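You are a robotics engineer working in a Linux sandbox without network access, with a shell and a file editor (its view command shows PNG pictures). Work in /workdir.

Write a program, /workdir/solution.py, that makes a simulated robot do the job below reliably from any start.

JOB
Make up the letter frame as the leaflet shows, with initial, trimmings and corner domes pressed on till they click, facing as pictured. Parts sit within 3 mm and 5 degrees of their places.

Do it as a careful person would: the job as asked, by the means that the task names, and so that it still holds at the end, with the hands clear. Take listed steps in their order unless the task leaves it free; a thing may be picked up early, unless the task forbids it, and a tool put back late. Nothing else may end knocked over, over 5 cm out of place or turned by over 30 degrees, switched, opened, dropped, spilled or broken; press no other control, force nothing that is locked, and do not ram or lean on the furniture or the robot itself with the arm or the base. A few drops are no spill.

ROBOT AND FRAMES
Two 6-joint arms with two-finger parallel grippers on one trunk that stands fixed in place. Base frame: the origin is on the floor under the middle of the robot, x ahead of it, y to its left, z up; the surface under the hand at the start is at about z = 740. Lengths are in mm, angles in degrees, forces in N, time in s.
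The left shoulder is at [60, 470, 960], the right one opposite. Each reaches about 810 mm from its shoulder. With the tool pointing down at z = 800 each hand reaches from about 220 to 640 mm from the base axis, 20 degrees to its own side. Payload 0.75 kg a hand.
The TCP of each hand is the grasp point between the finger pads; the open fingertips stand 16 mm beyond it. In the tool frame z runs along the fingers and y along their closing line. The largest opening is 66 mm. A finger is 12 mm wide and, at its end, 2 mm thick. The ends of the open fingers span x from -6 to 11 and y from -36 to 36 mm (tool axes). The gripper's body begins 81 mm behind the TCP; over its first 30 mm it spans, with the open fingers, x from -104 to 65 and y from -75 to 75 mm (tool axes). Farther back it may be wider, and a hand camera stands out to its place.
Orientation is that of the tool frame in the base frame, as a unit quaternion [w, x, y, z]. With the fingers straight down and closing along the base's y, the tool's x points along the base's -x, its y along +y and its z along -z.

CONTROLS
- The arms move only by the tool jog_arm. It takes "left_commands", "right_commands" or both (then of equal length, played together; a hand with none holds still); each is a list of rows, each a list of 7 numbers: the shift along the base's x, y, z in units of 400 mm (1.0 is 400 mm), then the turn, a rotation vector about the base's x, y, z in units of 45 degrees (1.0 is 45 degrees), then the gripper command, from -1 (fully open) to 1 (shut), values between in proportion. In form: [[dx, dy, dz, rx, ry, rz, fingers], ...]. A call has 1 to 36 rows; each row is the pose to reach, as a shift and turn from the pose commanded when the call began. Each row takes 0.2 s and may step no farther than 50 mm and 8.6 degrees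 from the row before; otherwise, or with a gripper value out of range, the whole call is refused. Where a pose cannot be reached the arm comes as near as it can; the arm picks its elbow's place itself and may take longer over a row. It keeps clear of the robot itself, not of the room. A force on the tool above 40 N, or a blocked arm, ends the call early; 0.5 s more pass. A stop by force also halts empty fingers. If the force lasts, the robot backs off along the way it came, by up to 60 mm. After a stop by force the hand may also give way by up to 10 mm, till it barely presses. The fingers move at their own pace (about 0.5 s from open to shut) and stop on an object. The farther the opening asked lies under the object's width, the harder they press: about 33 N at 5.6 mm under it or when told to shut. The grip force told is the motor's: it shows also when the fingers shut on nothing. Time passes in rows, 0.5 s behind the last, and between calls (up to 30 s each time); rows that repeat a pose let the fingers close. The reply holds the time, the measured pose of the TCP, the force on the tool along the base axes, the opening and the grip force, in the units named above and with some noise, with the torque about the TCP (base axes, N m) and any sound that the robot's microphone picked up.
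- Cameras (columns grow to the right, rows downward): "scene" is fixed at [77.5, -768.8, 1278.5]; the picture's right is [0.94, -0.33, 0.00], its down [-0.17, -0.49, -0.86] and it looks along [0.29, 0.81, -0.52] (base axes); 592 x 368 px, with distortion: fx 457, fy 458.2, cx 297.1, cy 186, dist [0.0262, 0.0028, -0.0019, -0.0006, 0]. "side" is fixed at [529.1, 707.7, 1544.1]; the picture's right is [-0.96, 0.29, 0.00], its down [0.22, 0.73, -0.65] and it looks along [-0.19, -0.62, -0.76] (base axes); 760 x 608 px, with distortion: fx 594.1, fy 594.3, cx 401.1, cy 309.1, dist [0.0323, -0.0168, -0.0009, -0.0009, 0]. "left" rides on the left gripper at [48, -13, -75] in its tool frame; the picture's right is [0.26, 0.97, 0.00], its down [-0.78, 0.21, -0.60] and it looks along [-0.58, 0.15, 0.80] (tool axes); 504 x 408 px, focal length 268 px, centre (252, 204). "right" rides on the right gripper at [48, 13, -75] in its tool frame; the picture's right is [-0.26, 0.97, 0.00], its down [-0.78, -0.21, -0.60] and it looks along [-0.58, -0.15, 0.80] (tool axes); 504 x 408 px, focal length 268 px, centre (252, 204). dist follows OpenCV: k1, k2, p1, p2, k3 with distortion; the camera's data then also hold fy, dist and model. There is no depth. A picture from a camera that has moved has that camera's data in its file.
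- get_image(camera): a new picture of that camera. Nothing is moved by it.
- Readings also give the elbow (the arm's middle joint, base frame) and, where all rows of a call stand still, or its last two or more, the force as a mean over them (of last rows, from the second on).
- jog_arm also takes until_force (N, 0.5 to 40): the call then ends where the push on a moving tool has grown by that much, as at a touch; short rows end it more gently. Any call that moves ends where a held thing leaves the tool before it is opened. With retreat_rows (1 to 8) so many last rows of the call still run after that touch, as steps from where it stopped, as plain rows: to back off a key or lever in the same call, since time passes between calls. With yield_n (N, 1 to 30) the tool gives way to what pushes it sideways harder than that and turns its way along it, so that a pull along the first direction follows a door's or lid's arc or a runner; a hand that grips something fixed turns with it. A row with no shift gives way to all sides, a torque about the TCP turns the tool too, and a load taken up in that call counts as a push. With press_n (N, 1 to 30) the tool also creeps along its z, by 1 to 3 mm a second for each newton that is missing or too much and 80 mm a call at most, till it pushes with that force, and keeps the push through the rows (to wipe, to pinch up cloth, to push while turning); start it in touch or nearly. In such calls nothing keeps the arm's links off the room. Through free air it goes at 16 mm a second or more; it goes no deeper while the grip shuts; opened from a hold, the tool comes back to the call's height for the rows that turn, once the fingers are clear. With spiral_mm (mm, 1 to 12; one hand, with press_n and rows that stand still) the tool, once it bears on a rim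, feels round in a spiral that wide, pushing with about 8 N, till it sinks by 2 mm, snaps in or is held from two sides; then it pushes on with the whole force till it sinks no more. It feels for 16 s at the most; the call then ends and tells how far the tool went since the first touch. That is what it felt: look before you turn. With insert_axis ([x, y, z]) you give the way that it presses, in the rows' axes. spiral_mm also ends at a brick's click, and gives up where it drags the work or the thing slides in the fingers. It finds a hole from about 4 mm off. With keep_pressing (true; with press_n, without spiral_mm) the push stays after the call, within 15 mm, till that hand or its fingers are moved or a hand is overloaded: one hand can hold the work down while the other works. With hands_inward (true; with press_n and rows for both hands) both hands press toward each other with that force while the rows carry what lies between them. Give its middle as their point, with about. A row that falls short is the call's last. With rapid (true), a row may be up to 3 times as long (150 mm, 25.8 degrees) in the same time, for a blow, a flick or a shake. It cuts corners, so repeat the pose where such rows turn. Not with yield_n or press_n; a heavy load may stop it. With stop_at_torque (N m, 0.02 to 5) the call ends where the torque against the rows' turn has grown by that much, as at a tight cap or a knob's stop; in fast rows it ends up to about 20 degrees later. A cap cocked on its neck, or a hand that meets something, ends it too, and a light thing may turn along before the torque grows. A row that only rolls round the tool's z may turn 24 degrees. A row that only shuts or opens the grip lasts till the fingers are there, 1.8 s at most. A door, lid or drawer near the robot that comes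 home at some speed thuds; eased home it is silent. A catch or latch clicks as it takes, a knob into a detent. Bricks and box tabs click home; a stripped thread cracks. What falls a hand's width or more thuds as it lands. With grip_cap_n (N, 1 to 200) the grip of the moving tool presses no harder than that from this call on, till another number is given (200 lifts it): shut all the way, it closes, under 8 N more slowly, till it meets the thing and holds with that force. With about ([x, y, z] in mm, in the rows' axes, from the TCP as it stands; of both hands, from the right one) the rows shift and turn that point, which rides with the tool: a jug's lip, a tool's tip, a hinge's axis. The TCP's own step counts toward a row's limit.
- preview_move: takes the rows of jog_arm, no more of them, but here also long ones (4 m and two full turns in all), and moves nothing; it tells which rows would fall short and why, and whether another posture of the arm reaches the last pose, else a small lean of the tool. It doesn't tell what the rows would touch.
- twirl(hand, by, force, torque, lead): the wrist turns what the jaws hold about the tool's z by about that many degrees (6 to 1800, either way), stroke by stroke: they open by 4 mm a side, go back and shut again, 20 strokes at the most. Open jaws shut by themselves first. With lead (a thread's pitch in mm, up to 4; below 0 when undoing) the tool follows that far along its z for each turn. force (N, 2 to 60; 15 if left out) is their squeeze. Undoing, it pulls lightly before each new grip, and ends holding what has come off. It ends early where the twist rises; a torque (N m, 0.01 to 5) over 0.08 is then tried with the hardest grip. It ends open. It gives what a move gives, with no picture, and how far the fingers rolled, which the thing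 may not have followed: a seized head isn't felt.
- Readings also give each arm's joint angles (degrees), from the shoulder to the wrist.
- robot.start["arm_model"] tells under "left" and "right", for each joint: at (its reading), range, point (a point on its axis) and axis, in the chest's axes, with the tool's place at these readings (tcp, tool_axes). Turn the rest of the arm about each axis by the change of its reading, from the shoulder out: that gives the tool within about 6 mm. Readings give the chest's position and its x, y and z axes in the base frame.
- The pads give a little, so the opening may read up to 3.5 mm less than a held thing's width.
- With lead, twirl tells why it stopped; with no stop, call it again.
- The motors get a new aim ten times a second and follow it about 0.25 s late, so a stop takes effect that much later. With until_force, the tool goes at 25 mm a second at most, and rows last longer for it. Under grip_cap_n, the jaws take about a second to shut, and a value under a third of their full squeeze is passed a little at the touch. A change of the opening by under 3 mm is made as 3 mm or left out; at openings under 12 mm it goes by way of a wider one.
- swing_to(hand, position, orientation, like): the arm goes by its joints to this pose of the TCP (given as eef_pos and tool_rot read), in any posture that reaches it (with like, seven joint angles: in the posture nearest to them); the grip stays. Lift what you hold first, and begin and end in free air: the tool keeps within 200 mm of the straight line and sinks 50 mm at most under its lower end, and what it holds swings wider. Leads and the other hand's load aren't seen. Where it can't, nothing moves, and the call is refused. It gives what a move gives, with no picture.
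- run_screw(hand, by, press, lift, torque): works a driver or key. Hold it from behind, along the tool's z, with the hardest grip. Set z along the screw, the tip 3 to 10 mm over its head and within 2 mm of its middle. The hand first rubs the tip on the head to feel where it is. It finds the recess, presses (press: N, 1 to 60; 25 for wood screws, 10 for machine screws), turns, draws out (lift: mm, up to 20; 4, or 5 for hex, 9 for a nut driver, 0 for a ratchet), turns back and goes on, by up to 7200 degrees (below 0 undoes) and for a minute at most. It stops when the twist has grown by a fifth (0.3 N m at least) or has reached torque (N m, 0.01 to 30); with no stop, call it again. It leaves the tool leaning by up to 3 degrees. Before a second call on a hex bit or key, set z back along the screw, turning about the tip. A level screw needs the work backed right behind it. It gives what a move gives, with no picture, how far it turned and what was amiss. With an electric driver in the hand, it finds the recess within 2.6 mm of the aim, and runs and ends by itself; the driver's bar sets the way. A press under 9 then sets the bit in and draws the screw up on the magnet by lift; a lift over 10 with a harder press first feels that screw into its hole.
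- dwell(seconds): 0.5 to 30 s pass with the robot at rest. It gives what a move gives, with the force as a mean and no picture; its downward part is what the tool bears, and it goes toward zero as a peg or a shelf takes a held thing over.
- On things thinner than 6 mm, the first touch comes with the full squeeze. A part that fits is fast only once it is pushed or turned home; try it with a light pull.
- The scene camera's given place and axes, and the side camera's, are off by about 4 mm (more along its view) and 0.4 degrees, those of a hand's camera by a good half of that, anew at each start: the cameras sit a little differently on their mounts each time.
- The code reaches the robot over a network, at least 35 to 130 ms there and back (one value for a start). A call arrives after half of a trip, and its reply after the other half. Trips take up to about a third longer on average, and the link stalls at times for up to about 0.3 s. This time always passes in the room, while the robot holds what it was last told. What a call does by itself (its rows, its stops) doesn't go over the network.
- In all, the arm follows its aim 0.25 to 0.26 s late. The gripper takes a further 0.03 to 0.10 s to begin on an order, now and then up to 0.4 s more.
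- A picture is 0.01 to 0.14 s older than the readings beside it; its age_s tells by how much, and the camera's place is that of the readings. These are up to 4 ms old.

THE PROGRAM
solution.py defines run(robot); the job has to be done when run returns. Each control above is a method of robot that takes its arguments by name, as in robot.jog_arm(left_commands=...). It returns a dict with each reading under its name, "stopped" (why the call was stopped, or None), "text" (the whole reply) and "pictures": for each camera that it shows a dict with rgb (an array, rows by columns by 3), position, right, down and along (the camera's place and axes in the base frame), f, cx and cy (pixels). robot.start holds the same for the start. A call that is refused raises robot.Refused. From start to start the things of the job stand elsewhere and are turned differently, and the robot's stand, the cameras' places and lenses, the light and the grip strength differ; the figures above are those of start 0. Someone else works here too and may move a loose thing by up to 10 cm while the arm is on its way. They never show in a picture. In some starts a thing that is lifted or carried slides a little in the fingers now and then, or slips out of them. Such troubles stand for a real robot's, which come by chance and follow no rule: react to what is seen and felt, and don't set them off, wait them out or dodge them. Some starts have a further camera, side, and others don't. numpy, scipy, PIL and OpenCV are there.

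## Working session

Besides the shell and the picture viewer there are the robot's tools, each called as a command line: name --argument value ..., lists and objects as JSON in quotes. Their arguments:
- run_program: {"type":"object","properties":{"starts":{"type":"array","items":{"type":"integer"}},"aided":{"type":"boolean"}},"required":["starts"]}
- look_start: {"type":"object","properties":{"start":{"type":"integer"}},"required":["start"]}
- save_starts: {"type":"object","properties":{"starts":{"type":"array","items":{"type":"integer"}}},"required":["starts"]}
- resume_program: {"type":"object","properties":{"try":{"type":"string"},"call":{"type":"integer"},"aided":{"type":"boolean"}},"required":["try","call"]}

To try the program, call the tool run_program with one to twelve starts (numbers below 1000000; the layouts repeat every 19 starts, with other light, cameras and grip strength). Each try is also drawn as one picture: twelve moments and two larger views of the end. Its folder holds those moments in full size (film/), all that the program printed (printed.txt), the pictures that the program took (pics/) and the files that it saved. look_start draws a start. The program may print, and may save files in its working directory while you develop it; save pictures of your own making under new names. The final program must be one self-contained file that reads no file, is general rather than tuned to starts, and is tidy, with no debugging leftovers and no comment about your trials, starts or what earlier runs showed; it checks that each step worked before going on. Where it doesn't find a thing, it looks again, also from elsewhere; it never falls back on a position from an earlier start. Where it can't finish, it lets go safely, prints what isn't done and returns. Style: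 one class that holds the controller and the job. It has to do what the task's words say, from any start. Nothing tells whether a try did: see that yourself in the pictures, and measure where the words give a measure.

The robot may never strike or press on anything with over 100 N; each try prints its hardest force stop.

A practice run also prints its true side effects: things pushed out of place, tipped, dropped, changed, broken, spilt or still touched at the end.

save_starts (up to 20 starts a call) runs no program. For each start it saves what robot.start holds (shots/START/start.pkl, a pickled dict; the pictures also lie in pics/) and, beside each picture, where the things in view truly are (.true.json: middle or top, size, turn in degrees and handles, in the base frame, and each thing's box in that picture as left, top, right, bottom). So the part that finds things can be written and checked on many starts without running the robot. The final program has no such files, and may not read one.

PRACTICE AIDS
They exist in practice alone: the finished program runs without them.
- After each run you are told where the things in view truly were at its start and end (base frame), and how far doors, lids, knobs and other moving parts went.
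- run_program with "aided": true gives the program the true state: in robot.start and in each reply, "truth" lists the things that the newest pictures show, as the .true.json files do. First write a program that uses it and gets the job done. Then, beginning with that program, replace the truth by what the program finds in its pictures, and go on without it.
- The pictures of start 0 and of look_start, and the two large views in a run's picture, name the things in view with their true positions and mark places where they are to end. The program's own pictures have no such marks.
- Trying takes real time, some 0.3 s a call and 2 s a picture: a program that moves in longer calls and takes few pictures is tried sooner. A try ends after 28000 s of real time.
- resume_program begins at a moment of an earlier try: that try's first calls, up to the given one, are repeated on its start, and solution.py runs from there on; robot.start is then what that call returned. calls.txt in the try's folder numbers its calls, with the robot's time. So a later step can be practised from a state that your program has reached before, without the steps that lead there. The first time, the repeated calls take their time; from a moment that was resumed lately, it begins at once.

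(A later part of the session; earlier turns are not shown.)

```bash
cd /workdir && cat src/c_vision.py
```

```text
# ---------------------------------------------------------------- pictures

def make_view(picture, pose=None, mount=None, opening=None):
    """A picture with its camera; for a hand camera, also where the fingers hide the scene."""
    if pose is None:
        pose = shift(*picture['position'])
        pose[:3, :3] = np.array([picture[axis] for axis in ('right', 'down', 'along')]).T
    light = cv2.GaussianBlur(np.float32(picture['rgb'] / 255) ** 2.2, (0, 0), .6)
    view = Record(light=light, image=255 * light ** (1 / 2.2), pose=pose, focal=picture['f'],
                  centre=np.array([picture['cx'], picture['cy']]) - .5,
                  clear=np.zeros(light.shape[:2], np.uint8))
    view.clear[2:-2, 2:-2] = 1
    if mount is not None:
        mounted = Record(**{**vars(view), 'pose': mount})
        for side in (1, -1):
            points = finger_points(opening, side)
            for piece in (points[:-12], points[-18:]):
                hull = cv2.convexHull(np.int32(project(mounted, piece).round()))
                cv2.fillConvexPoly(view.clear, hull, 0)
                cv2.polylines(view.clear, [hull], True, 0, 5)
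    return view


def project(view, points):
    local = (points - view.pose[..., None, :3, 3]) @ view.pose[..., :3, :3]
    return local[..., :2] / np.maximum(local[..., 2:], 2) * view.focal + view.centre


def on_plane(view, pixels, height):
    rays = np.c_[(pixels - view.centre) / view.focal, np.ones(len(pixels))] @ view.pose[:3, :3].T
    return view.pose[:3, 3] + rays * (height - view.pose[2, 3]) / np.minimum(rays[:, 2:], -1e-3)


def sample(image, pixels):
    pixels = np.float32(pixels)
    if pixels.size == 0:
        return np.zeros(pixels.shape[:-1] + image.shape[2:], image.dtype)
    values = cv2.remap(image, pixels[None] if pixels.ndim == 2 else pixels, None, cv2.INTER_LINEAR)
    return values[0] if pixels.ndim == 2 else values


def overhead(view, corner, cells, pitch):
    """The picture laid on a level plane, rows along x and columns along y, and what shows of it."""
    grid = np.moveaxis(np.mgrid[:cells[0], :cells[1], :1][..., 0], 0, -1) * pitch + corner
    pixels = project(view, grid)
    return sample(view.image, pixels), sample(view.clear, pixels) > 0


def greenness(image):
    """Hardly changed by shade, or by warm or cool light."""
    return np.log(image + 4) @ [-1, 2, -1]


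def board_in(view):
    """Pose of the green patch that is most like the board in size, and how far off that size is."""
    corner, pitch = np.array([200, -450, BOARD_TOP]), 3.
    image, shown = overhead(view, corner, (200, 300), pitch)
    green = cv2.morphologyEx(np.uint8((greenness(image) > .4) & shown), cv2.MORPH_OPEN, np.ones((3, 3)))
    best = (np.inf, None)
    for outline in cv2.findContours(green, cv2.RETR_EXTERNAL, cv2.CHAIN_APPROX_NONE)[0]:
        middle, size, angle = cv2.minAreaRect(outline[:, 0, ::-1].astype(np.float32))
        misfit = abs(np.sort(size)[::-1] * pitch / BOARD_SIZE - 1).sum()
        misfit += abs(cv2.contourArea(outline) * pitch ** 2 / np.prod(BOARD_SIZE) - 1)
        if misfit < best[0]:
            x, y = corner[:2] + np.array(middle) * pitch
            best = (misfit, flat(x, y, BOARD_TOP, wrapped(angle, 90) - 90))
    return best


def peg_spots(view):
    """Middles of the small wooden spots that lie wholly on green."""
    red = np.log((view.image[..., 0] + 4) / (view.image[..., 1] + 4))
    around = (cv2.medianBlur(np.uint8(np.clip(128 + 200 * red, 0, 255)), 31) - 128.) / 200
    green = greenness(view.image) > .35
    count, labels, boxes, _ = cv2.connectedComponentsWithStats(np.uint8(red - around > .17))
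    spots = []
    for label, (x, y, width, height, area) in enumerate(boxes):
        box = np.s_[y - 3:y + height + 3, x - 3:x + width + 3]
        if not (10 < area < 500 and area > .4 * width * height and min(x, y) >= 3
                and view.clear[box].all()):
            continue
        spot = np.uint8(labels[box] == label)
        near, inner, outer = (cv2.dilate(spot, np.ones((size, size))) for size in (3, 5, 7))
        ring = outer > inner
        low, high = np.median(red[box][ring]), np.percentile(red[box][spot > 0], 70)
        if green[box][ring].mean() > .95 and red[box][ring].max() < low + .6 * (high - low):
            weight = np.clip(((red[box] - low) / (high - low) - .2) / .6, 0, 1) * near
            spots.append((np.mgrid[box] * weight).sum((1, 2))[::-1] / weight.sum())
    return np.array(spots).reshape(-1, 2)


def match_pegs(view, board, doubt):
    """Pairs the spots with the pegs by their pattern; gives peg numbers and pixels."""
    pixels = peg_spots(view)
    seen = on_plane(view, pixels, board[2, 3] + 4)[:, :2] @ [1, 1j]
    known = moved(board, PEGS)[:, :2] @ [1, 1j]
    pairs = np.argwhere(abs(seen[:, None] - known) < doubt)
    best, numbers, good = 0, np.zeros(len(seen), int), np.zeros(len(seen), bool)
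    for (i, a), (j, b) in product(pairs, pairs):
        scale = (known[a] - known[b]) / (seen[i] - seen[j]) if i < j else 0
        if abs(scale - 1) < .3:
            gaps = abs((known[a] + scale * (seen - seen[i]))[:, None] - known)
            score = np.maximum(0, 1 - gaps.min(1) / 8).sum()
            if score > best:
                best, numbers, good = score, gaps.argmin(1), gaps.min(1) < 8
    return numbers[good], pixels[good]



def outlines(view, shape, pose):
    """Closed loops of model points that together bound a shape's silhouette."""
    hulls = [cv2.convexHull(np.float32(project(view, moved(pose, solid))), returnPoints=False)[:, 0]
             for solid in shape.solids]
    return [solid[hull] for solid, hull in zip(shape.solids, hulls)] + shape.sheets


def silhouette(view, shape, pose):
    mask = np.zeros_like(view.clear)
    for loop in outlines(view, shape, pose):
        cv2.fillPoly(mask, [np.int32(16 * project(view, moved(pose, loop)))], 1, shift=4)
    return mask


def contour(view, shape, pose):
    """Model points where the picture should have an edge, and the edges' normals there."""
    if shape.edges is not None:
        shown = sample(view.clear, project(view, moved(pose, shape.edges[:, :3]))) > 0
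        return np.hsplit(shape.edges[shown], [3])
    mask, bounds, result = silhouette(view, shape, pose), outlines(view, shape, pose), []
    for number, loop in enumerate(bounds + shape.marks + outlines(view, shape_of(shape.tops), pose)):
        loop = np.vstack([loop, loop[0]])
        way = np.r_[0, np.cumsum(norm(np.diff(loop, axis=0), axis=1))]
        stations = np.linspace(0, way[-1], int(way[-1]) + 2)
        points = np.stack([np.interp(stations, way, column) for column in loop.T], -1)
        tangents = np.diff(project(view, moved(pose, points)), axis=0)
        normals = tangents[:, ::-1] * [1, -1] / (norm(tangents, axis=1, keepdims=True) + 1e-9)
        points = np.stack([np.interp(stations[1:] - stations[1] / 2, way, column) for column in loop.T], -1)
        pixels = project(view, moved(pose, points))
        inner = sample(mask, pixels + 1.8 * normals) & sample(mask, pixels - 1.8 * normals)
        shown = (sample(view.clear, pixels) > 0) & ((inner == 0) | (number >= len(bounds)))
        result.append(np.c_[points, normals][shown])
    return np.hsplit(np.vstack(result), [3])


def colour_change(ratios):
    """Size of a relative change, in which hue counts for more than shade."""
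    shade = ratios.mean(-1)
    return np.hypot(shade, 3 * norm(ratios - shade[..., None], axis=-1))


def edges_across(view, pixels, normals, reach):
    """Places and weights of the changes of colour along the normals through some pixels."""
    offsets = np.arange(-reach - 1, reach + 1.1, .5)
    line = pixels[:, None] + normals[:, None] * offsets[:, None]
    beside = .8 * normals[:, None, ::-1] * [1, -1]
    profile = sample(view.light, line + beside) + sample(view.light, line - beside)
    change = profile[:, 2:] - profile[:, :-2]
    strength = colour_change(change / (profile.mean(1, keepdims=True) + .01))
    contrast = colour_change(change / (profile[:, 2:] + profile[:, :-2] + .02))
    before, here, after = strength[:, :-2], strength[:, 1:-1], strength[:, 2:]
    peak = (here >= before) & (here > after) & (sample(view.clear, line)[:, 2:-2] > 0)
    places = offsets[2:-2] + peak * .25 * (after - before) / (2 * here - before - after + 1e-9)
    return places, peak * (contrast ** 2 / (contrast ** 2 + .1 ** 2))[:, 1:-1]


def traced(view, shape, pose):
    """The shape with the very edges that a picture shows on it, to follow it by in later pictures."""
    shades = np.log(view.image + 10)
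    slopes = np.stack([cv2.Sobel(shades, -1, 1, 0), cv2.Sobel(shades, -1, 0, 1)], -1)
    slopes = np.take_along_axis(slopes, norm(slopes, axis=-1).argmax(-1)[..., None, None], 2)[:, :, 0]
    edges = cv2.Canny(*np.int16(100 * np.moveaxis(slopes, -1, 0)), 20, 35, L2gradient=True)
    rows, columns = np.nonzero(edges * view.clear * cv2.dilate(silhouette(view, shape, pose), np.ones((5, 5))))
    normals = slopes[rows, columns] / norm(slopes[rows, columns], axis=1, keepdims=True)
    pixels = np.c_[columns, rows]
    places, weights = edges_across(view, pixels, normals, 2)
    weights = weights * (abs(places) < 1)
    pixels = pixels + normals * ((places * weights).sum(1) / (weights.sum(1) + 1e-6))[:, None]
    camera = inverse(pose) @ view.pose
    rays = np.c_[(pixels - view.centre) / view.focal, np.ones(len(pixels))] @ camera[:3, :3].T
    depths = []
    for piece in shape.solids + shape.sheets:
        planes = ConvexHull(np.vstack([piece, piece - [0, 0, .5]])).equations
        rates = rays @ planes[:, :3].T
        crossings = -(planes @ camera[:, 3]) / (rates + 1e-9)
        entry, leaving = np.where(rates < 0, crossings, 0).max(1), np.where(rates > 0, crossings, 1e4).min(1)
        depths.append(np.minimum(entry, (entry + leaving) / 2) + 1e4 * np.maximum(np.ceil(entry - leaving), 0))
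    points = camera[:3, 3] + rays * (np.min(depths, 0) % 1e4)[:, None]
    return Record(**{**vars(shape), 'edges': np.c_[points, normals][weights.sum(1) > .5]})


def fit_outline(views, shape, pose, spread, frame=None, blurs=(4, 3, 2, 1.3, .9, .7)):
    """Moves a shape onto the edges in some pictures; gives its pose and the share of its outline found.

    The spread tells how far it may shift and turn along the axes of a frame, or along its own.
    """
    frame = pose if frame is None else frame
    relative, step, spread = inverse(frame) @ pose, np.zeros(6), np.array(spread, float)
    for blur in blurs:
        poses, found = np.array([frame @ screw(step + probe) @ relative for probe in .1 * np.eye(7, 6, -1)]), []
        for view in views:
            points, normals = contour(view, shape, poses[0])
            if len(points) < 12:
                return pose, 0.
            pixels = project(view, moved(poses, points))
            found.append((((pixels[1:] - pixels[0]) * normals).sum(-1).T / .1 * spread,
                          *edges_across(view, pixels[0], normals, np.ceil(2.5 * blur))))
        rates, places, weights = map(np.vstack, zip(*found))
        change = np.zeros(6)
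        for _ in range(3):
            likely = weights * np.exp(-.5 * ((places - (rates @ change)[:, None]) / blur) ** 2)
            trust = 3 / (1 + len(rates) / 100) / (likely.sum(1) + .15)
            change = np.linalg.solve(rates.T * (trust * likely.sum(1)) @ rates + np.eye(6),
                                     rates.T @ (trust * (likely * places).sum(1)) - step / spread)
        step = step + change * spread
    return frame @ screw(step) @ relative, likely.max(1).mean()


def fingertips_in(views, mount):
    """Pixels of both open fingertips, from pictures in which only the dark fingers stay the same."""
    still = np.percentile([view.light[..., 1] for view in views], 80, 0)
    mounted, pixels = Record(**{**vars(views[0]), 'pose': mount}), []
    for side, tip in zip((1, -1), OPEN_TIPS):
        blade = shape_of([finger_points(FULL_OPENING, side)[:-12]])
        guess = project(mounted, tip[None])[0]
        mounted.clear = cv2.circle(np.zeros_like(mounted.clear), np.int32(guess), 30, 1, -1)
        bright = np.median(still[mounted.clear > silhouette(mounted, blade, np.eye(4))])
        mounted.light = np.float32(np.clip(still / bright, .3, .75))[..., None].repeat(3, -1)
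        pose, score = fit_outline([mounted], blade, np.eye(4), [9, 9, .01, .01, .01, .01], shift(*tip),
                                  (6, 4, 3, 2, 2, 1.3, .9, .7))
        pixels.append(project(mounted, moved(pose, tip[None]))[0] if score > .5 else guess)
    return np.array(pixels)


def tints_of(image, green):
    """Red and blue against green, and brightness, each set against the board's colour."""
    return (np.log(image + 4) - np.log(green + 4)) @ np.array([[1, 0, 0], [-1, -1, 1], [0, 1, 0]])


def balanced(tints, shown):
    """Takes out a picture's own exposure and cast, going by the board, table and tray in it."""
    gaps = (tints[shown][::7, None] - BACKGROUNDS).reshape(-1, 3)
    gaps = gaps[norm(gaps * [1, 1, .12], axis=1) < .07]
    return tints - np.median(gaps, 0) if len(gaps) > 50 else tints


def likeness(tints, kind):
    return np.exp(-.5 * (((tints - kind.tint) / kind.leeway) ** 2).sum(-1))


def mosaic(views, corner, cells, pitch):
    """Tints of the table from above, each cell from the view that shows it best."""
    best, tints = np.zeros(cells), np.full((*cells, 3), 9.)
    grid = np.moveaxis(np.mgrid[:cells[0], :cells[1]], 0, -1) * pitch + corner
    for view in views:
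        image, shown = overhead(view, np.r_[corner, BOARD_TOP + 6], cells, pitch)
        height = view.pose[2, 3] - BOARD_TOP
        quality = shown * height / (height ** 2 + ((grid - view.pose[:2, 3]) ** 2).sum(-1))
        tints[quality > best] = balanced(tints_of(image, view.green), shown)[quality > best]
        best = np.maximum(best, quality)
    return Record(tints=tints, corner=corner, pitch=pitch, grid=grid, free=np.ones(cells, np.float32))


def paint(chart, corner, pitch, shape, pose, value=None):
    """Draws a shape from above on a chart of the table, with a value or else with its height."""
    pieces = [moved(pose, piece) for piece in shape.solids + shape.sheets]
    for number in np.argsort([piece[:, 2].max() for piece in pieces]):
        cells = np.int32(16 * (pieces[number][:, 1::-1] - corner[::-1]) / pitch)
        outline = cv2.convexHull(cells) if number < len(shape.solids) else cells
        cv2.fillPoly(chart, [outline], pieces[number][:, 2].max() if value is None else value, shift=4)


def best_match(chart, kind, prior=1.):
    """Where a patch of a kind's colour and outline stands out most: its score, x, y and yaw."""
    like = np.float32(np.minimum(1.4 * likeness(chart.tints, kind), 1)) * chart.free
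    half, best = int((kind.size / 2 + 12) / chart.pitch), (-1, 0, 0, 0)
    all_round = kind.grips and kind.grips[0][2] is ALL_ROUND
    for yaw in [0] if all_round else np.arange(0, kind.period, min(20, 600 / kind.size)):
        inside = np.zeros((2 * half + 1,) * 2, np.uint8)
        paint(inside, np.full(2, -half * chart.pitch), chart.pitch, kind.shape, turn(2, yaw), 1)
        distance = cv2.distanceTransform(1 - inside, cv2.DIST_L2, 3) * chart.pitch
        ring = (distance > 3) & (distance < 10)
        scores = cv2.filter2D(like, -1, inside / inside.sum() - ring / ring.sum(), borderType=cv2.BORDER_CONSTANT)
        scores = scores * prior
        cell = np.unravel_index(scores.argmax(), scores.shape)
        best = max(best, (scores[cell], *(chart.corner + chart.pitch * np.array(cell)), yaw))
    return best


def strike_out(chart, part):
    """Takes a known part off a chart; of a large one only its own colour, since others may lie on it."""
    taken = np.zeros_like(chart.free)
    paint(taken, chart.corner, chart.pitch, part.kind.shape, part.pose, 1)
    if part.done and part.kind.size > 60:
        taken *= cv2.morphologyEx(np.float32(likeness(chart.tints, part.kind) > .1), cv2.MORPH_OPEN, np.ones((3, 3)))
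        chart.free *= 1 - cv2.dilate(taken, np.ones((3, 3)))
    else:
        chart.free *= 1 - cv2.dilate(taken, np.ones((5, 5)))


def read_letter(view, kind, pose):
    """Shifts and turns a bead's pose so that it lies under its letter; also gives a score up to 1."""
    rows, columns = np.mgrid[-44:45, -44:45] / 4
    face = np.stack([columns, -rows, np.full_like(rows, BEAD_TOP)], -1)
    shades = np.log(sample(view.image, project(view, moved(pose, face))).sum(-1) + 10)
    ink = cv2.morphologyEx(shades, cv2.MORPH_BLACKHAT, cv2.getStructuringElement(cv2.MORPH_ELLIPSE, (13, 13)))
    best = (-1, 0, 0, 0)
    for yaw in range(360):
        warp = cv2.getRotationMatrix2D((10, 11), yaw, 2) + [[0, 0, 16], [0, 0, 15]]
        template = cv2.warpAffine(LETTERS[kind.letter], warp, (53, 53))
        _, match, _, (column, row) = cv2.minMaxLoc(cv2.matchTemplate(ink, template, cv2.TM_CCOEFF_NORMED))
        best = max(best, (match, (column - 18) / 4, (18 - row) / 4, yaw))
    match, u, v, yaw = best
    return pose @ flat(u, v, 0, yaw), 3 * match - 2


def best_fit(views, shape, starts, *arguments):
    return max((fit_outline(views, shape, start, *arguments) for start in starts), key=lambda fit: fit[1])


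def locate(view, kind, pose, leeway):
    """Sharpens where a level part lies, by its letter or its outline; also gives a score up to 1."""
    if kind.letter:
        return read_letter(view, kind, pose)
    return best_fit([view], kind.shape, NEARBY @ pose, [leeway, leeway, .01, .01, .01, 4 if kind.period else .01])


def follow(view, shape, pose, spread, frame):
    """Finds a traced shape again after it may have slid or turned; also gives a score up to 1."""
    moves = [step * axis for axis in np.diag(spread) if axis.max() > 1 for step in (-3, -2, -1, 1, 2, 3)]
    starts = [frame @ screw(move) @ inverse(frame) @ pose for move in [np.zeros(6)] + moves]
    return best_fit([view], shape, starts, spread, frame, (2, 1.3, .9, .7))


def measure(view, kind, pose):
    """Fits a level part whose place is known roughly and whose facing may be unknown."""
    yaws = range(0, 360, 18 if kind.size < 150 and kind.period and not kind.letter else 360)
    levels = (0, RISER_TOP - TABLE_TOP) if kind.name == 'card' else [0]

    def fitted(start):
        found, score = fit_outline([view], kind.shape, start, [5, 5, 1, .3, .3, 12])
        return flat(*found[:2, 3], start[2, 3], yaw_of(found)), score

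    fits = sorted((fitted(pose @ flat(0, 0, z, yaw)) for z in levels for yaw in yaws), key=lambda fit: -fit[1])
    fits += [fitted(start) for found, _ in fits[:3] for start in shift([3, -3, 0, 0], [0, 0, 3, -3]) @ found]
    pose, score = max(fits, key=lambda fit: fit[1])
    return read_letter(view, kind, pose) if kind.letter else (pose, score)


def measure_askew(views, kind, pose):
    """Fits a part that may lie at any slope to several pictures, starting from its best level pose."""
    middle = shift(z=kind.corners[:, 2].max() / 2)
    slopes = (20, 40, 65, 90, 125, 180) if kind.size < 60 else (6, 14)
    tips = [np.eye(4)] + [turn(2, way) @ turn(0, slope) @ turn(2, -way) for slope in slopes for way in range(0, 360, 45)]
    starts = [shift(z=lift) @ pose @ middle @ tip @ inverse(middle) for tip in tips for lift in (0, 7)]
    spread = [5, 5, 5] + [min(15, 500 / kind.size)] * 3
    rough = sorted((fit_outline(views, kind.shape, start, spread, start @ middle, (4, 3, 2)) for start in starts),
                   key=lambda fit: -fit[1])
    return best_fit(views, kind.shape, [found for found, _ in rough[:8]], spread)
```

```bash
cd /workdir && cat src/d_motion.py
```

```text
class FrameMaker:
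    """Drives both arms, keeps track of the parts and does the job."""

    TRIES = 12    # picks for one step

    def __init__(self, robot):
        self.robot = robot
        self.now = robot.start
        self.errors = {hand: np.zeros(30) for hand in HANDS}
        self.aim = {hand: self.readings(hand) for hand in HANDS}
        self.drag = {hand: np.zeros(6) for hand in HANDS}
        self.opening = {hand: FULL_OPENING for hand in HANDS}
        self.green = {hand: None for hand in HANDS}
        self.open_view = {}
        self.active = None
        self.board = flat(500, 0, BOARD_TOP, -90)
        self.tray = self.riser = None
        self.right_limit = -np.inf
        self.sightings = []
        self.fingertips = {}
        self.parts = [Record(kind=KINDS[name], pose=None, done=False, suspect=False, askew=False, regrips=0, bad_grips=[])
                      for name, *_ in STEPS]
        self.doubts = []
        self.surveys = 0
        self.held = None
        self.clicks = 0

    # ------------------------------------------------------------ moving the arms

    def readings(self, hand):
        """The joint angles, sharpened with the reading of the tool's pose."""
        joints = np.array(self.now[f'{hand}_joint angles'])[[0, 1, 3, 4, 5, 6]] * JOINT_SIGNS[hand]
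        read = shift(*self.now[f'{hand}_eef_pos'])
        read[:3, :3] = Rotation.from_quat(np.roll(self.now[f'{hand}_tool_rot'], -1)).as_matrix()
        pose, rates = forward(hand, joints), jacobian(hand, joints)
        rows = np.vstack([np.radians(rates[:3]) / .07, rates[3:] / .08, np.eye(6) / .05])
        gaps = np.r_[(read - pose)[:3, 3] / .07, rotation_between(pose, read) / .08, np.zeros(6)]
        return joints + np.linalg.lstsq(rows, gaps, rcond=None)[0]

    def tool(self, hand, joints=None):
        """Where the tool truly is now, or would be at these readings."""
        joints = self.readings(hand) if joints is None else joints
        return forward(hand, joints + joint_error(hand, joints, self.errors[hand]))

    def joints_for(self, hand, pose):
        """The readings at which the tool truly has this pose."""
        joints, errors = backward(hand, pose), self.errors[hand]
        return joints - joint_error(hand, joints - joint_error(hand, joints, errors), errors)

    def note(self, reply):
        self.now = reply
        heard = ' '.join(line for line in reply['text'].splitlines() if line.startswith('heard'))
        self.clicks += 'snap' in heard or 'click' in heard

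    def swing(self, hand, joints):
        """Sets the command outright; rows can only move it from where it stands."""
        pose = forward(hand, joints)
        quaternion = np.roll(Rotation.from_matrix(pose[:3, :3]).as_quat(), 1)
        like = np.insert(joints * JOINT_SIGNS[hand], 2, 0)
        self.note(self.robot.swing_to(hand=hand, position=pose[:3, 3].tolist(),
                                      orientation=quaternion.tolist(), like=like.tolist()))
        self.aim[hand] = np.array(joints, float)

    def play(self, hand, path, opening=None, **options):
        """Commands the joints along a path; raises if the robot stops on the way."""
        if opening is not None:
            self.opening[hand] = float(np.clip(opening, 0, FULL_OPENING))
        steps, last = [], self.aim[hand]
        for joints in np.minimum(path, JOINT_CEILING):
            before, after = forward(hand, last), forward(hand, joints)
            count = int(max(norm((after - before)[:3, 3]) / 40, norm(rotation_between(before, after)) / 7,
                            abs(joints - last).max() / 7)) + 1
            steps.extend(np.linspace(last, joints, count + 1)[1:])
            last = joints
        for first in range(0, len(steps), 36):
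            chunk = np.array(steps[first:first + 36])
            origin, poses = forward(hand, self.aim[hand]), forward(hand, chunk)
            rows = np.c_[(poses - origin)[:, :3, 3] / 400, rotation_between(origin, poses) / 45,
                         np.full(len(chunk), 1 - 2 * self.opening[hand] / FULL_OPENING)]
            self.note(self.robot.jog_arm(**{f'{hand}_commands': rows.tolist()}, **options))
            self.aim[hand] = chunk[-1]
            if self.now['stopped']:
                self.aim[hand] = self.readings(hand)
                raise InterruptedError(f"the {hand} arm was stopped: {self.now['stopped']}")

    def set_fingers(self, hand, opening, **options):
        self.play(hand, [self.aim[hand]] * 6, opening, **options)

    def floor_for_travel(self, points):
        """Least height for a travelling hand: over the table, the robot's stand and the next kit."""
        stand = np.clip(2 * (215 - points[..., 0]), 0, 65)
        neighbour = np.clip(2 * (self.right_limit + 25 - points[..., 1]), 0, 50)
        return self.board[2, 3] + CARRY_HEIGHT + np.maximum(stand, neighbour)

    def past_leaflet(self, points):
        """How far points lie beyond a plane in front of the leaflet, which leans back."""
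        return points[..., 0] - self.board[0, 3] - 115 - .47 * (points[..., 2] - self.board[2, 3] + 8)

    def travel(self, hand, pose, opening=None):
        """Goes by the joints to a pose in free air, lifted and drawn back wherever it must be."""
        if self.active not in (None, hand):
            self.park(self.active)
        self.active = hand
        start, end = self.readings(hand), self.joints_for(hand, pose)
        path = np.linspace(start, end, int(abs(end - start).max() / 3.5) + 2)
        points = hand_points(hand, FULL_OPENING)
        if self.held and self.held.hand == hand:
            points = np.vstack([points, moved(self.held.pose, self.held.part.kind.corners)])
        for _ in range(3):
            world = moved(self.tool(hand, path), points)
            detour = np.c_[-np.maximum(self.past_leaflet(world).max(1), 0), np.zeros(len(path)),
                           np.maximum((self.floor_for_travel(world) - world[..., 2]).max(1), 0)]
            path[:, :3] = arm_joints(hand, joint_frames(hand, path)[4][:, :3, 3] + detour)
        path = np.vstack([path, end, end])
        self.play(hand, path + play_of_joints(hand, path)[0], opening)
        middle, width = play_of_joints(hand, end)
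        if (abs(self.readings(hand) - end) > width + 1).any():
            self.swing(hand, end + middle)

    def glide(self, hand, pose, step=15, opening=None):
        """Goes straight to a pose nearby, leading each joint by its friction."""
        start, joints = self.tool(hand), self.readings(hand)
        offset, rotation = (pose - start)[:3, 3], rotation_between(start, pose)
        count = int(max(norm(offset) / step, norm(rotation) / 5)) + 1
        path = []
        for share in np.arange(1, count + 1) / count:
            between = screw(np.r_[0, 0, 0, rotation * share]) @ start
            between[:3, 3] = start[:3, 3] + offset * share
            target = self.joints_for(hand, between)
            self.drag[hand] = np.clip((target - joints) * count / .1, -1, 1)
            middle, width = play_of_joints(hand, target)
            lead = middle + self.drag[hand] * width
            path += [target + lead] if path else [joints + lead, target + lead]
            joints = target
        self.play(hand, path + path[-1:], opening)

    def rise(self, hand, height, step=8):
        self.glide(hand, shift(z=height) @ self.tool(hand), step)

    def nudge(self, hand, step):
        """Turns joints by a small step, first taking up the friction of those that reverse."""
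        drag, width = np.sign(step), play_of_joints(hand, self.aim[hand])[1]
        self.play(hand, [self.aim[hand] + step + (drag - self.drag[hand]) * width] * 2)
        self.drag[hand] = drag

    def settle(self, hand, point, goal, tolerance, headroom=0):
        """Brings a tool point to a goal or, with headroom, on to the shoulder's arc above it."""
        for _ in range(12):
            rates = np.radians(jacobian(hand, self.readings(hand), point)[:3, :3])
            level = rates - np.outer(rates[:, 1], rates[2] / rates[2, 1])
            gap = goal - spot_of(self.tool(hand), point)
            aside = norm(gap - rates[:, 1] * gap[2] / rates[2, 1])
            if aside < tolerance and (headroom or abs(gap[2]) < .7):
                break
            step = np.clip(np.linalg.solve(rates, gap), -2, 2)
            step[norm(level * step, axis=0) < .6 * tolerance] = 0
            climb = gap[2] - rates[2, 2] * step[2]
            if headroom:
                climb = climb + headroom + 1.5 if -climb < headroom else 0
            step[1] = climb / rates[2, 1] if abs(climb) > .5 else 0
            self.nudge(hand, np.r_[.85 * step, 0, 0, 0])
        return aside

    def lower_onto(self, hand, pose, point):
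        """Brings the tool down to a pose with one of its points exactly in place; the shoulder goes last."""
        goal = spot_of(pose, point)
        outward = (goal - SHOULDER[hand])[:2]
        self.glide(hand, shift(z=9) @ pose, 8)
        self.glide(hand, shift(*1.5 * outward / norm(outward), 5) @ pose, 4)
        self.settle(hand, point, goal, .4, headroom=2)
        rate = np.radians(jacobian(hand, self.readings(hand), point)[2, 1])
        self.nudge(hand, np.array([0, (goal - spot_of(self.tool(hand), point))[2] / rate, 0, 0, 0, 0]))

    def bear_down(self, hand, point, forces, floor):
        """Pushes a tool point straight down with each force in turn, following what gives way.

        A force is given with the height that the point must have come under before it is used.
        Ends at a click or at the floor, eases off, and gives the height that was reached.
        """
        rest, clicks, top = self.aim[hand], self.clicks, spot_of(self.tool(hand), point)[2]
        rates = jacobian(hand, self.readings(hand), point)
        down = np.degrees(np.linalg.solve(rates, [0, 0, -1, 0, 0, 0]))
        lead = (np.clip(down / .02, -1, 1) - self.drag[hand]) * play_of_joints(hand, rest)[1]

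        def command(force):
            sunk = max(top - height, 0)
            return rest + down * sunk + lead * min(sunk / 3, 1) - force * rates[2] / STIFFNESS

        height = top
        for force, entry in forces:
            moving = height < entry
            while moving and self.clicks == clicks and height > floor and self.now[f'{hand}_ft_force'][2] < 35:
                self.play(hand, [command(force)] * 2)
                before, height = height, spot_of(self.tool(hand), point)[2]
                moving = before - height > .6
        self.play(hand, [command(0), command(-4)])
        return height

    def park(self, hand):
        self.travel(hand, shift(290, 400 * SIDE[hand], 900) @ pointing(-10 * SIDE[hand], 0))
        self.active = None

    def look(self, hand):
        """A picture from the hand's camera, taken once the arm has come to rest."""
        for _ in range(8):
            before = self.readings(hand)
            self.note(self.robot.dwell(seconds=.5))
            if abs(self.readings(hand) - before).max() < .15:
                break
        picture = self.robot.get_image(camera=hand)['pictures'][hand]
        mount = camera_mount(hand, self.errors[hand])
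        view = make_view(picture, self.tool(hand) @ mount, mount, self.now[f'{hand}_gripper_width'])
        view.green = self.green[hand]
        return view

    # ------------------------------------------------------------ calibration

    def find_board(self):
        """Finds the board roughly, with a fixed camera or else from above with a hand."""
        found = []
        for camera in self.robot.start['pictures']:
            if camera not in HANDS:
                found.append(board_in(make_view(self.robot.get_image(camera=camera)['pictures'][camera])))
        for hand, x in product(HANDS, (440, 360, 500)):
            if found and min(misfit for misfit, _ in found) < .3:
                break
            self.travel(hand, shift(x, 100 * SIDE[hand], 950) @ pointing(-45 * SIDE[hand], 0))
            found.append(board_in(self.look(hand)))
            self.park(hand)
        misfit, board = min(found, key=lambda pair: pair[0])
        if misfit > 1:
            raise RuntimeError('the board was not found')
        self.board = board

    def calibration_poses(self, hand, view):
        """Poses that show many pegs, each as unlike those before it as can be; the highest first."""
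        x, y, z, heading, tilt = np.array(list(product(
            range(-150, 31, 45), range(-60, 151, 42), (55, 100), range(-180, 180, 20), (0, 20, 40)))).T
        middle = self.board[:3, 3]
        poses = shift(middle[0] + x, middle[1] + y * SIDE[hand], middle[2] + z) @ pointing(heading, tilt)
        joints = backward(hand, poses)
        world = moved(poses, hand_points(hand, FULL_OPENING))
        free = (self.past_leaflet(world).max(1) < -20) & (world[..., 2] > self.floor_for_travel(world)).all(1)
        cameras = Record(**{**vars(view), 'pose': poses @ CAMERA_MOUNT[hand]})
        pegs = moved(self.board, PEGS)
        rays = cameras.pose[:, None, :3, 3] - pegs
        shown = sample(cv2.erode(view.clear, np.ones((15, 15))), project(cameras, pegs)) > 0
        shown = (shown & (rays[..., 2] > .42 * norm(rays, axis=-1))).sum(1)
        usable = free & (strain(joints) < 2) & (shown >= 7)
        poses, joints = poses[usable], joints[usable] * [2, 2, 1, .7, 1, .7]
        chosen = np.argmax((shown + z / 20 - tilt / 10)[usable])
        distance = np.full(len(poses), np.inf)
        while distance[chosen] > 0:
            yield poses[chosen]
            distance = np.minimum(distance, norm(joints - joints[chosen], axis=1))
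            chosen = distance.argmax()

    def calibrate(self, hand):
        """Learns an arm's joint errors and its camera's mount from pictures of the pegs."""
        self.open_view[hand], good, greens, views = self.look(hand), 0, [], []
        for tries, pose in enumerate(self.calibration_poses(hand, self.open_view[hand])):
            if good >= 12 or tries >= 26:
                break
            self.travel(hand, pose)
            view = self.look(hand)
            views.append(view)
            numbers, pixels = match_pegs(view, self.board, 60 if good < 3 else 25)
            if len(set(numbers)) >= (5 if good else 7):
                self.sightings.append(Record(hand=hand, joints=self.readings(hand), numbers=numbers,
                                             pixels=pixels, focal=view.focal, centre=view.centre))
                self.adjust_calibration()
                good = sum(seen.hand == hand for seen in self.sightings)
                felt = project(view, moved(self.board, np.vstack([circle(30, 0), circle(60, 0)])))
                greens.extend(sample(view.image, felt)[sample(view.clear, felt) > 0])
        if good < 6:
            raise RuntimeError(f'the {hand} camera does not make out the pegs')
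        self.green[hand] = np.median(greens, 0)
        for _ in range(2):
            self.fingertips[hand] = Record(pixels=fingertips_in(views, camera_mount(hand, self.errors[hand])),
                                           focal=view.focal, centre=view.centre)
            self.adjust_calibration()

    def adjust_calibration(self):
        """Fits both arms and the board to all sightings; drops one that doesn't agree."""
        x, y, z = self.board[:3, 3]
        start = np.r_[self.errors['left'], self.errors['right'], x, y, z, yaw_of(self.board)]

        def misses(values):
            pegs, result = moved(flat(*values[60:]), PEGS), {}
            for hand, errors in zip(HANDS, values[:60].reshape(2, 30)):
                own = [index for index, seen in enumerate(self.sightings) if seen.hand == hand]
                joints = np.reshape([self.sightings[index].joints for index in own], (-1, 6))
                for index, pose in zip(own, camera_pose(hand, joints, errors)):
                    seen = self.sightings[index]
                    result[index] = project(Record(pose=pose, **vars(seen)), pegs[seen.numbers]) - seen.pixels
            return [result[index].ravel() for index in sorted(result)]

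        def residuals(values, softness):
            miss = np.concatenate(misses(values)) / .35
            errors = dict(zip(HANDS, values[:60].reshape(2, 30)))
            tips = [project(Record(pose=camera_mount(hand, errors[hand]), **vars(seen)), OPEN_TIPS) - seen.pixels
                    for hand, seen in self.fingertips.items()]
            return np.r_[miss / (1 + softness * miss ** 2) ** .25, np.ravel(tips) / .25,
                         values[:60] / np.tile(ERROR_SPREAD, 2), (values[62] - BOARD_TOP) / .3]

        values = least_squares(residuals, start, args=(0,), max_nfev=6).x
        values = least_squares(residuals, values, args=(.25,), max_nfev=12).x
        misfits = [np.percentile(abs(miss), 70) for miss in misses(values)]
        if max(misfits) > 2.5:
            del self.sightings[int(np.argmax(misfits))]
            values = least_squares(residuals, start, args=(.25,)).x if self.sightings else start
        self.errors = dict(zip(HANDS, values[:60].reshape(2, 30)))
        self.board = flat(*values[60:])

    def prepare(self):
        for hand in HANDS:
            pose = shift(290, 400 * SIDE[hand], 940) @ pointing(-10 * SIDE[hand], 0)
            self.swing(hand, backward(hand, pose))
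        self.find_board()
        for hand in HANDS:
            self.calibrate(hand)
```

```bash
cd /workdir && sed -n 1,300p src/e_job.py
```

```text
    # ------------------------------------------------------------ finding the parts

    def look_at(self, points, distance, headings=range(0, 360, 15), unlike=()):
        """A picture of some points, from as steeply above and with as little strain as can be.

        Given earlier views, it is taken by the same hand from another side than those.
        """
        heading, tilt = np.array(list(product(headings, range(-15, 50, 10)))).T
        middle, choices = points.mean(0), []
        for hand in HANDS:
            centre = spot_of(CAMERA_MOUNT[hand], distance * np.array([0, -.366, .93]))
            poses = shift(*middle) @ turn(2, heading) @ turn(1, 180 - tilt) @ shift(*-centre)
            lowest = moved(poses, hand_points(hand, FULL_OPENING))
            poses = shift(z=np.maximum((self.floor_for_travel(lowest) - lowest[..., 2]).max(1), 0)) @ poses
            cameras = Record(**{**vars(self.open_view[hand]), 'pose': poses @ CAMERA_MOUNT[hand]})
            shown = sample(cv2.erode(cameras.clear, np.ones((21, 21))), project(cameras, points)).mean(1)
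            beyond = self.past_leaflet(moved(poses, hand_points(hand, FULL_OPENING))).max(1)
            costs = (strain(backward(hand, poses)) + 15 * (1 - shown) + ((tilt + 10) / 25) ** 2
                     + np.maximum(beyond, 0) / 3 + (hand != self.active) * (1 + 6 * len(unlike)))
            for other in unlike:
                rays = [(pose[..., :3, 3] - middle) / distance for pose in (cameras.pose, other.pose)]
                costs += 10 * np.exp(-(norm(rays[0] - rays[1], axis=1) / .6) ** 2)
            choices.append((costs.min(), hand, poses[costs.argmin()]))
        _, hand, pose = min(choices, key=lambda choice: choice[0])
        self.travel(hand, pose, FULL_OPENING)
        return self.look(hand)

    def close_view(self, kind, pose, unlike=()):
        return self.look_at(moved(pose, kind.corners), 130 + .6 * kind.size, unlike=unlike)

    def level_at(self, x, y):
        """Height of the board, the tray's floor or the table at a spot."""
        for pose, half in ((self.board, np.array(BOARD_SIZE) / 2), (self.tray, TRAY.corners.max(0)[:2])):
            if (abs(spot_of(inverse(pose), (x, y, 0))[:2]) < half).all():
                return pose[2, 3]
        return TABLE_TOP

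    def plausible(self, chart, kind):
        """Weights for where a kind may lie: left of the next kit, small parts mostly in the tray,
        and less so where it was sought in vain."""
        x, y = np.moveaxis(chart.grid, -1, 0)
        weights = np.float32(y > self.right_limit)
        if kind.size < 60:
            weights *= .6 * (x < self.board[0, 3] + 120)
            paint(weights, chart.corner, chart.pitch, TRAY.shape, self.tray, 1)
        for doubted, spot in self.doubts:
            if doubted is kind:
                weights[norm(chart.grid - spot, axis=-1) < 15] *= .7
        return weights

    def survey(self, sought=None):
        """Looks the whole table over, each time from other places; tells whether all loose parts show."""
        variant, views = self.surveys % 3, []
        self.surveys += 1
        for u, v in ((-350, -140), (-350, 50), (-110, -130), (110, -130), (300, -130), (300, 40), (0, 0)):
            spot = spot_of(self.board, (u, v - 30 * variant, 0))
            headings = np.arange(-20, 21, 10) - np.sign(spot[1]) * 25 * variant
            views.append(self.look_at(moved(shift(*spot), circle(20, 0)), 320 - 30 * variant, headings=headings))
        chart = mosaic(views, MAP_CORNER, tuple(MAP_SIZE // 2), 2.)
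        _, x, y, yaw = best_match(chart, TRAY)
        self.tray = flat(x, y, TRAY_FLOOR, yaw)
        self.right_limit = moved(self.tray, TRAY_RIM.solids[0])[:, 1].min() - 10
        return self.share_out(chart, sought)

    def share_out(self, chart, sought):
        """Gives each loose part its best patch, the sought kind and then the clearest first."""
        queue, complete = [], True
        for part in self.parts:
            if part.done:
                strike_out(chart, part)
            else:
                queue.append((np.inf, part))
        while queue:
            _, part = queue.pop(0)
            score, x, y, yaw = best_match(chart, part.kind, self.plausible(chart, part.kind))
            evidence = score * np.sqrt(part.kind.size) * (1.5 if part.kind is sought else 1)
            if queue and evidence < queue[0][0]:
                queue = [(min(bound, evidence) if other.kind is part.kind else bound, other) for bound, other in queue]
                queue = sorted([(evidence, part)] + queue, key=lambda entry: -entry[0])
            elif score > .13:
                part.pose = flat(x, y, self.level_at(x, y), yaw)
                strike_out(chart, part)
            else:
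                complete = False
        return complete

    def find_near(self, view, part):
        """The best level pose of a part in a view of where it was thought to lie, and its score."""
        kind, expected = part.kind, part.pose[:2, 3]
        reach = 110 + kind.size / 2
        chart = mosaic([view], expected - reach, (int(reach / .75),) * 2, 1.5)
        for other in self.parts:
            if other is not part and other.pose is not None:
                strike_out(chart, other)
        nearness = 1 - .3 * np.minimum(norm(chart.grid - expected, axis=-1) / 60, 1)
        match, x, y, yaw = best_match(chart, kind, self.plausible(chart, kind) * nearness)
        if match < .1:
            (x, y), yaw = expected, yaw_of(part.pose)
        pose, score = measure(view, kind, flat(x, y, self.level_at(x, y), yaw))
        self.trace('inspect', kind.name, match, score, pose[:3, 3], yaw_of(pose), pose[:2, 3] - expected)
        return pose, score

    def inspect(self, part):
        """Looks closely at a loose part, from several sides if it may lie askew; tells whether it was measured."""
        kind, part.askew = part.kind, False
        for _ in range(3):
            expected, views = part.pose, [self.close_view(kind, part.pose)]
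            part.pose, score = self.find_near(views[0], part)
            if norm((part.pose - expected)[:2, 3]) < 20:
                break
        if score > .58 and not part.suspect:
            return True
        for _ in range(2):
            views.append(self.close_view(kind, part.pose, views))
        pose, agreement = measure_askew(views, kind, part.pose)
        lowest = moved(pose, kind.corners)[:, 2].min() - part.pose[2, 3]
        self.trace('askew', agreement, pose[:3, 3], slope_of(pose), lowest)
        if agreement > .5 and (slope_of(pose) > min(12, 500 / kind.size) or lowest > 3):
            part.pose, part.askew = pose, True
            return True
        part.pose, score = max([(part.pose, score)] + [self.find_near(view, part) for view in views[1:]],
                               key=lambda fit: fit[1])
        if score < .5:
            self.doubts.append((kind, part.pose[:2, 3]))
        return score >= .5

    # ------------------------------------------------------------ choosing grips

    def fittings(self):
        """The pegs and pins of the board, and the parts that are in their places, in board axes."""
        pegs = [peg_shape(u, v, 11 if z > 5 else 7) for u, v, z in PEGS]
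        pins = [peg_shape(u, v, 19, 2.5) for u, v in PINS]
        placed = [part for part in self.parts if part.done]
        return joined(pegs + pins + [part.kind.shape for part in placed],
                      [np.eye(4)] * len(pegs + pins) + [inverse(self.board) @ part.pose for part in placed])

    def relief(self, part):
        """Height charts of all but one part, widened a little and widened by a safe margin."""
        x, y = np.mgrid[:MAP_SIZE[0], :MAP_SIZE[1]] + MAP_CORNER[:, None, None]
        leaflet = max(self.board[0, 3] + 122, moved(part.pose, part.kind.corners)[:, 0].max() + 25)
        chart = np.float32(TABLE_TOP + np.maximum.reduce([(x - leaflet) / .47, 120 * (x < 185),
                                                          85 * (y < self.right_limit - 10), 0 * x]))
        things = [(TRAY_RIM, self.tray), (TRAY.shape, self.tray), (HOLDERS, self.board), (BOARD, self.board),
                  (RISER, self.riser), (self.fittings(), self.board)]
        things += [(other.kind.shape, other.pose) for other in self.parts if other is not part and not other.done]
        for shape, pose in things:
            if pose is not None:
                paint(chart, MAP_CORNER, 1, shape, pose)
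        return [cv2.dilate(chart, cv2.getStructuringElement(cv2.MORPH_ELLIPSE, (size, size))) for size in (3, 11)]

    def grips_for(self, part):
        """Tool poses in a part's axes, with their widths and what each costs in itself."""
        kind = part.kind
        u, v, width, heading, tilt, toll = np.array(
            [(*spot, width, heading, tilt, toll) for spot, width, headings, tilts, toll in kind.grips
             for heading, tilt in product(headings, range(-115, 156, 10) if part.askew else tilts)]).T
        clearance = max(kind.clearance, self.level_at(*part.pose[:2, 3]) - part.pose[2, 3] + .7)
        poses = shift(u, v, clearance + tip_drop(np.clip(tilt, -25, 65))) @ pointing(heading, tilt)
        costs = toll + (np.hypot(u, v) / 45) ** 2
        if part.askew:
            costs += ((part.pose @ poses)[:, 2, 1] / .2) ** 2
        else:
            costs += (tilt / np.where(tilt > 0, 30, 20)) ** 2
        for bad in part.bad_grips:
            costs += 4 * np.exp(-(norm(rotation_between(poses, bad), axis=1) / 12) ** 2)
        return Record(poses=poses, widths=width, costs=costs)

    def grip_costs(self, hand, grips, pose, relief, margin):
        """What each grip costs at a pose of the part, by the arm's strain and by what is in the way."""
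        tools = pose @ grips.poses
        costs = np.maximum(strain(backward(hand, tools)), strain(backward(hand, shift(z=35) @ tools)))
        near_limit = (costs > 3) & (costs < 130)
        if near_limit.any():
            costs[near_limit] = np.maximum(*[strain(self.joints_for(hand, shift(z=z) @ tools[near_limit])) for z in (0, 35)])
        for width in set(grips.widths[costs < 100]):
            chosen = (costs < 100) & (grips.widths == width)
            points = hand_points(hand, min(width + margin, FULL_OPENING))
            world = moved(tools[chosen], points)
            heights = world[..., 2] - 5 * (points[:, 2] < -30)
            hard, soft = ((sample(chart, world[..., 1::-1] - MAP_CORNER[::-1]) - heights).max(1) for chart in relief)
            costs[chosen] += 100 * (hard > 1.5) + np.clip(soft - 1.5, 0, 2)
        return costs

    def costs_at(self, grips, pose, relief, margin):
        return np.array([self.grip_costs(hand, grips, pose, relief, margin) for hand in HANDS])

    def best_move(self, grips, costs):
        """The cheapest hand and grip, given what they cost at the ends of a move."""
        side, number = np.unravel_index((costs + grips.costs).argmin(), costs.shape)
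        return Record(cost=costs[side, number] + grips.costs[number], hand=HANDS[side], grip=grips.poses[number],
                      width=grips.widths[number], rest=None)

    def resting_places(self, part, relief):
        """Level poses in which a part may be put down: where it lies, or between the arms."""
        kind, (x, y, z) = part.kind, part.pose[:3, 3]
        grid = moved(self.board, level_loop(list(product(range(-195, 196, 15), range(-200, 1, 10))), 0))
        grid[:, 2] = TABLE_TOP
        spots = [np.array([x, y, z if z == RISER_TOP else self.level_at(x, y)])]
        footprint = np.vstack([kind.corners * share for share in np.linspace(0, 1.1, 12)])
        footprint = np.unique(np.round(footprint[:, :2] / 4), axis=0) * 4
        yaws = yaw_of(self.board) + np.arange(0, 360, 15 if kind.size > 50 else 30)
        taken = []
        for spot in spots + sorted(grid, key=lambda spot: np.hypot(spot[0] - 60, abs(spot[1]) + 470)):
            if len(taken) < 6 and all(norm(spot - other) > 28 for other in taken):
                poses = flat(*spot, yaws)
                under = sample(relief[1], moved(poses, level_loop(footprint, 0))[..., 1::-1] - MAP_CORNER[::-1])
                free = under.max(1) < spot[2] + .5
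                if free.any():
                    taken.append(spot)
                    yield from poses[free]

    def endings(self, kind, place, early):
        """Ways on to the pegs: upright or leaning, and guided all the way or let go early."""
        for yaw, lean in product(range(0, 360, kind.period or 30), kind.leans):
            if early or lean == 0 or (abs(lean) <= 12 and not kind.clicks):
                leaning = turn(2, -yaw) @ kind.hinge @ turn(0, lean) @ inverse(kind.hinge) @ turn(2, yaw)
                yield Record(place=place @ turn(2, yaw), lean=leaning, early=early, toll=(lean / 5) ** 2 + 3 * (lean != 0) + 8 * early,
                             height=kind.peg - 4 if early else 1.5 + abs(lean) / 5)

    def plan(self, part, place):
        """The next move: to the part's place if one grip serves for both ends, or else to a resting place."""
        relief, grips = self.relief(part), self.grips_for(part)
        taking, endings = self.costs_at(grips, part.pose, relief, 14), []
        for early in (False, True):
            if not any((ending.costs + grips.costs).min() < 12 for ending in endings):
                for ending in self.endings(part.kind, place, early):
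                    pose = self.board @ ending.place @ shift(z=ending.height) @ ending.lean
                    ending.costs = self.costs_at(grips, pose, relief, 6) + ending.toll
                    endings.append(ending)
        setting = np.min([ending.costs for ending in endings], 0)
        ending = min(endings, key=lambda ending: (taking + ending.costs + grips.costs).min())
        best = self.best_move(grips, taking + ending.costs + 1000 * part.askew)
        best.ending, toll = ending, 4 + 4 * part.regrips
        for rest in self.resting_places(part, relief) if best.cost > toll + 1 else []:
            there = self.costs_at(grips, rest, relief, 14)
            move = self.best_move(grips, taking + there)
            move.rest = rest
            if not part.askew:
                move.cost += toll + self.best_move(grips, there + setting).cost
            best = min(best, move, key=lambda move: move.cost)
        return best

    # ------------------------------------------------------------ handling

    def pick_up(self, part, move):
        """Finds a part from just above it, feels its support and grips it; tells whether it is held."""
        hand, kind, opening = move.hand, part.kind, min(move.width + 14, FULL_OPENING)
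        self.travel(hand, shift(z=33) @ part.pose @ move.grip, opening)
        view = self.look(hand)
        if part.askew:
            pose, score = best_fit([view], kind.shape, NEARBY @ part.pose, [3, 3, .01, .01, .01, .01], shift(*part.pose[:3, 3]))
            self.trace('above', hand, score, (pose - part.pose)[:2, 3])
            pose = pose if score > .45 else part.pose
            self.lower_onto(hand, pose @ move.grip, PINCH)
            return self.grip(part, move, pose)
        pose, score = locate(view, kind, part.pose, 3)
        self.trace('above', hand, score, (pose - part.pose)[:2, 3], wrapped(yaw_of(pose) - yaw_of(part.pose)))
        if score < .45 or norm((pose - part.pose)[:2, 3]) > 8:
            return False
        rise = self.feel_level(hand, pose @ move.grip, self.level_at(*pose[:2, 3]), opening)
        self.trace('rise', rise)
        if abs(rise) > 5.5:
            self.rise(hand, 35)
            return False
        return self.grip(part, move, locate(view, kind, shift(z=rise) @ pose, 2)[0])

    def grip(self, part, move, pose):
        """Shuts the fingers on a part, follows how that moves it, and lifts it; tells whether it is held."""
        hand, kind, opening = move.hand, part.kind, self.opening[move.hand]
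        self.glide(hand, pose @ move.grip, 4)
        self.settle(hand, PINCH, spot_of(pose @ move.grip, PINCH), .6)
        edges = traced(self.look(hand), kind.shape, pose)
        self.set_fingers(hand, 0, grip_cap_n=kind.squeeze)
        view = self.look(hand)
        tool, width = self.tool(hand), self.now[f'{hand}_gripper_width']
        centred = shift(*-(inverse(tool) @ pose @ move.grip)[1, 3] * tool[:3, 1]) @ pose
        gripped, score = follow(view, edges, centred, [1.1, .7, .01, .01, .01, 3 if kind.period else .01],
                                pinch_frame(tool))
        self.trace('shut', width, score, (inverse(pinch_frame(tool)) @ (gripped - centred))[:2, 3], wrapped(yaw_of(gripped) - yaw_of(pose)))
        if not (width > .6 * move.width if part.askew else abs(width - move.width) < 3 and score > .25):
            self.let_go(hand, opening)
            return False
        in_tool = inverse(tool) @ (gripped if score > .25 else centred)
        self.held = Record(hand=hand, part=part, pose=in_tool, first_pose=in_tool, width=width,
                           edges=traced(view, kind.shape, tool @ in_tool))
        self.rise(hand, 12 + 10 * part.askew, 4)
        return True

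    def feel_level(self, hand, tool, level, opening):
        """Touches the support with the open fingertips; gives how much higher it is than was thought."""
        tips = np.vstack([finger_points(opening, side)[:6] for side in (1, -1)])
        lowest = moved(tool, tips)[:, 2]
        tip = tips[lowest < lowest.min() + .3].mean(0)
        self.lower_onto(hand, shift(z=level - lowest.min()) @ tool, tip)
        return self.bear_down(hand, tip, [(4, np.inf)], level - 7) + TOUCH_GIVE - level

    def set_lightly(self, pose):
        """Lowers the held part till it bears; gives how much higher than this pose that is."""
        hand, point = self.held.hand, self.held.pose[:3, 3]
        self.lower_onto(hand, shift(z=1) @ pose @ inverse(self.held.pose), point)
```

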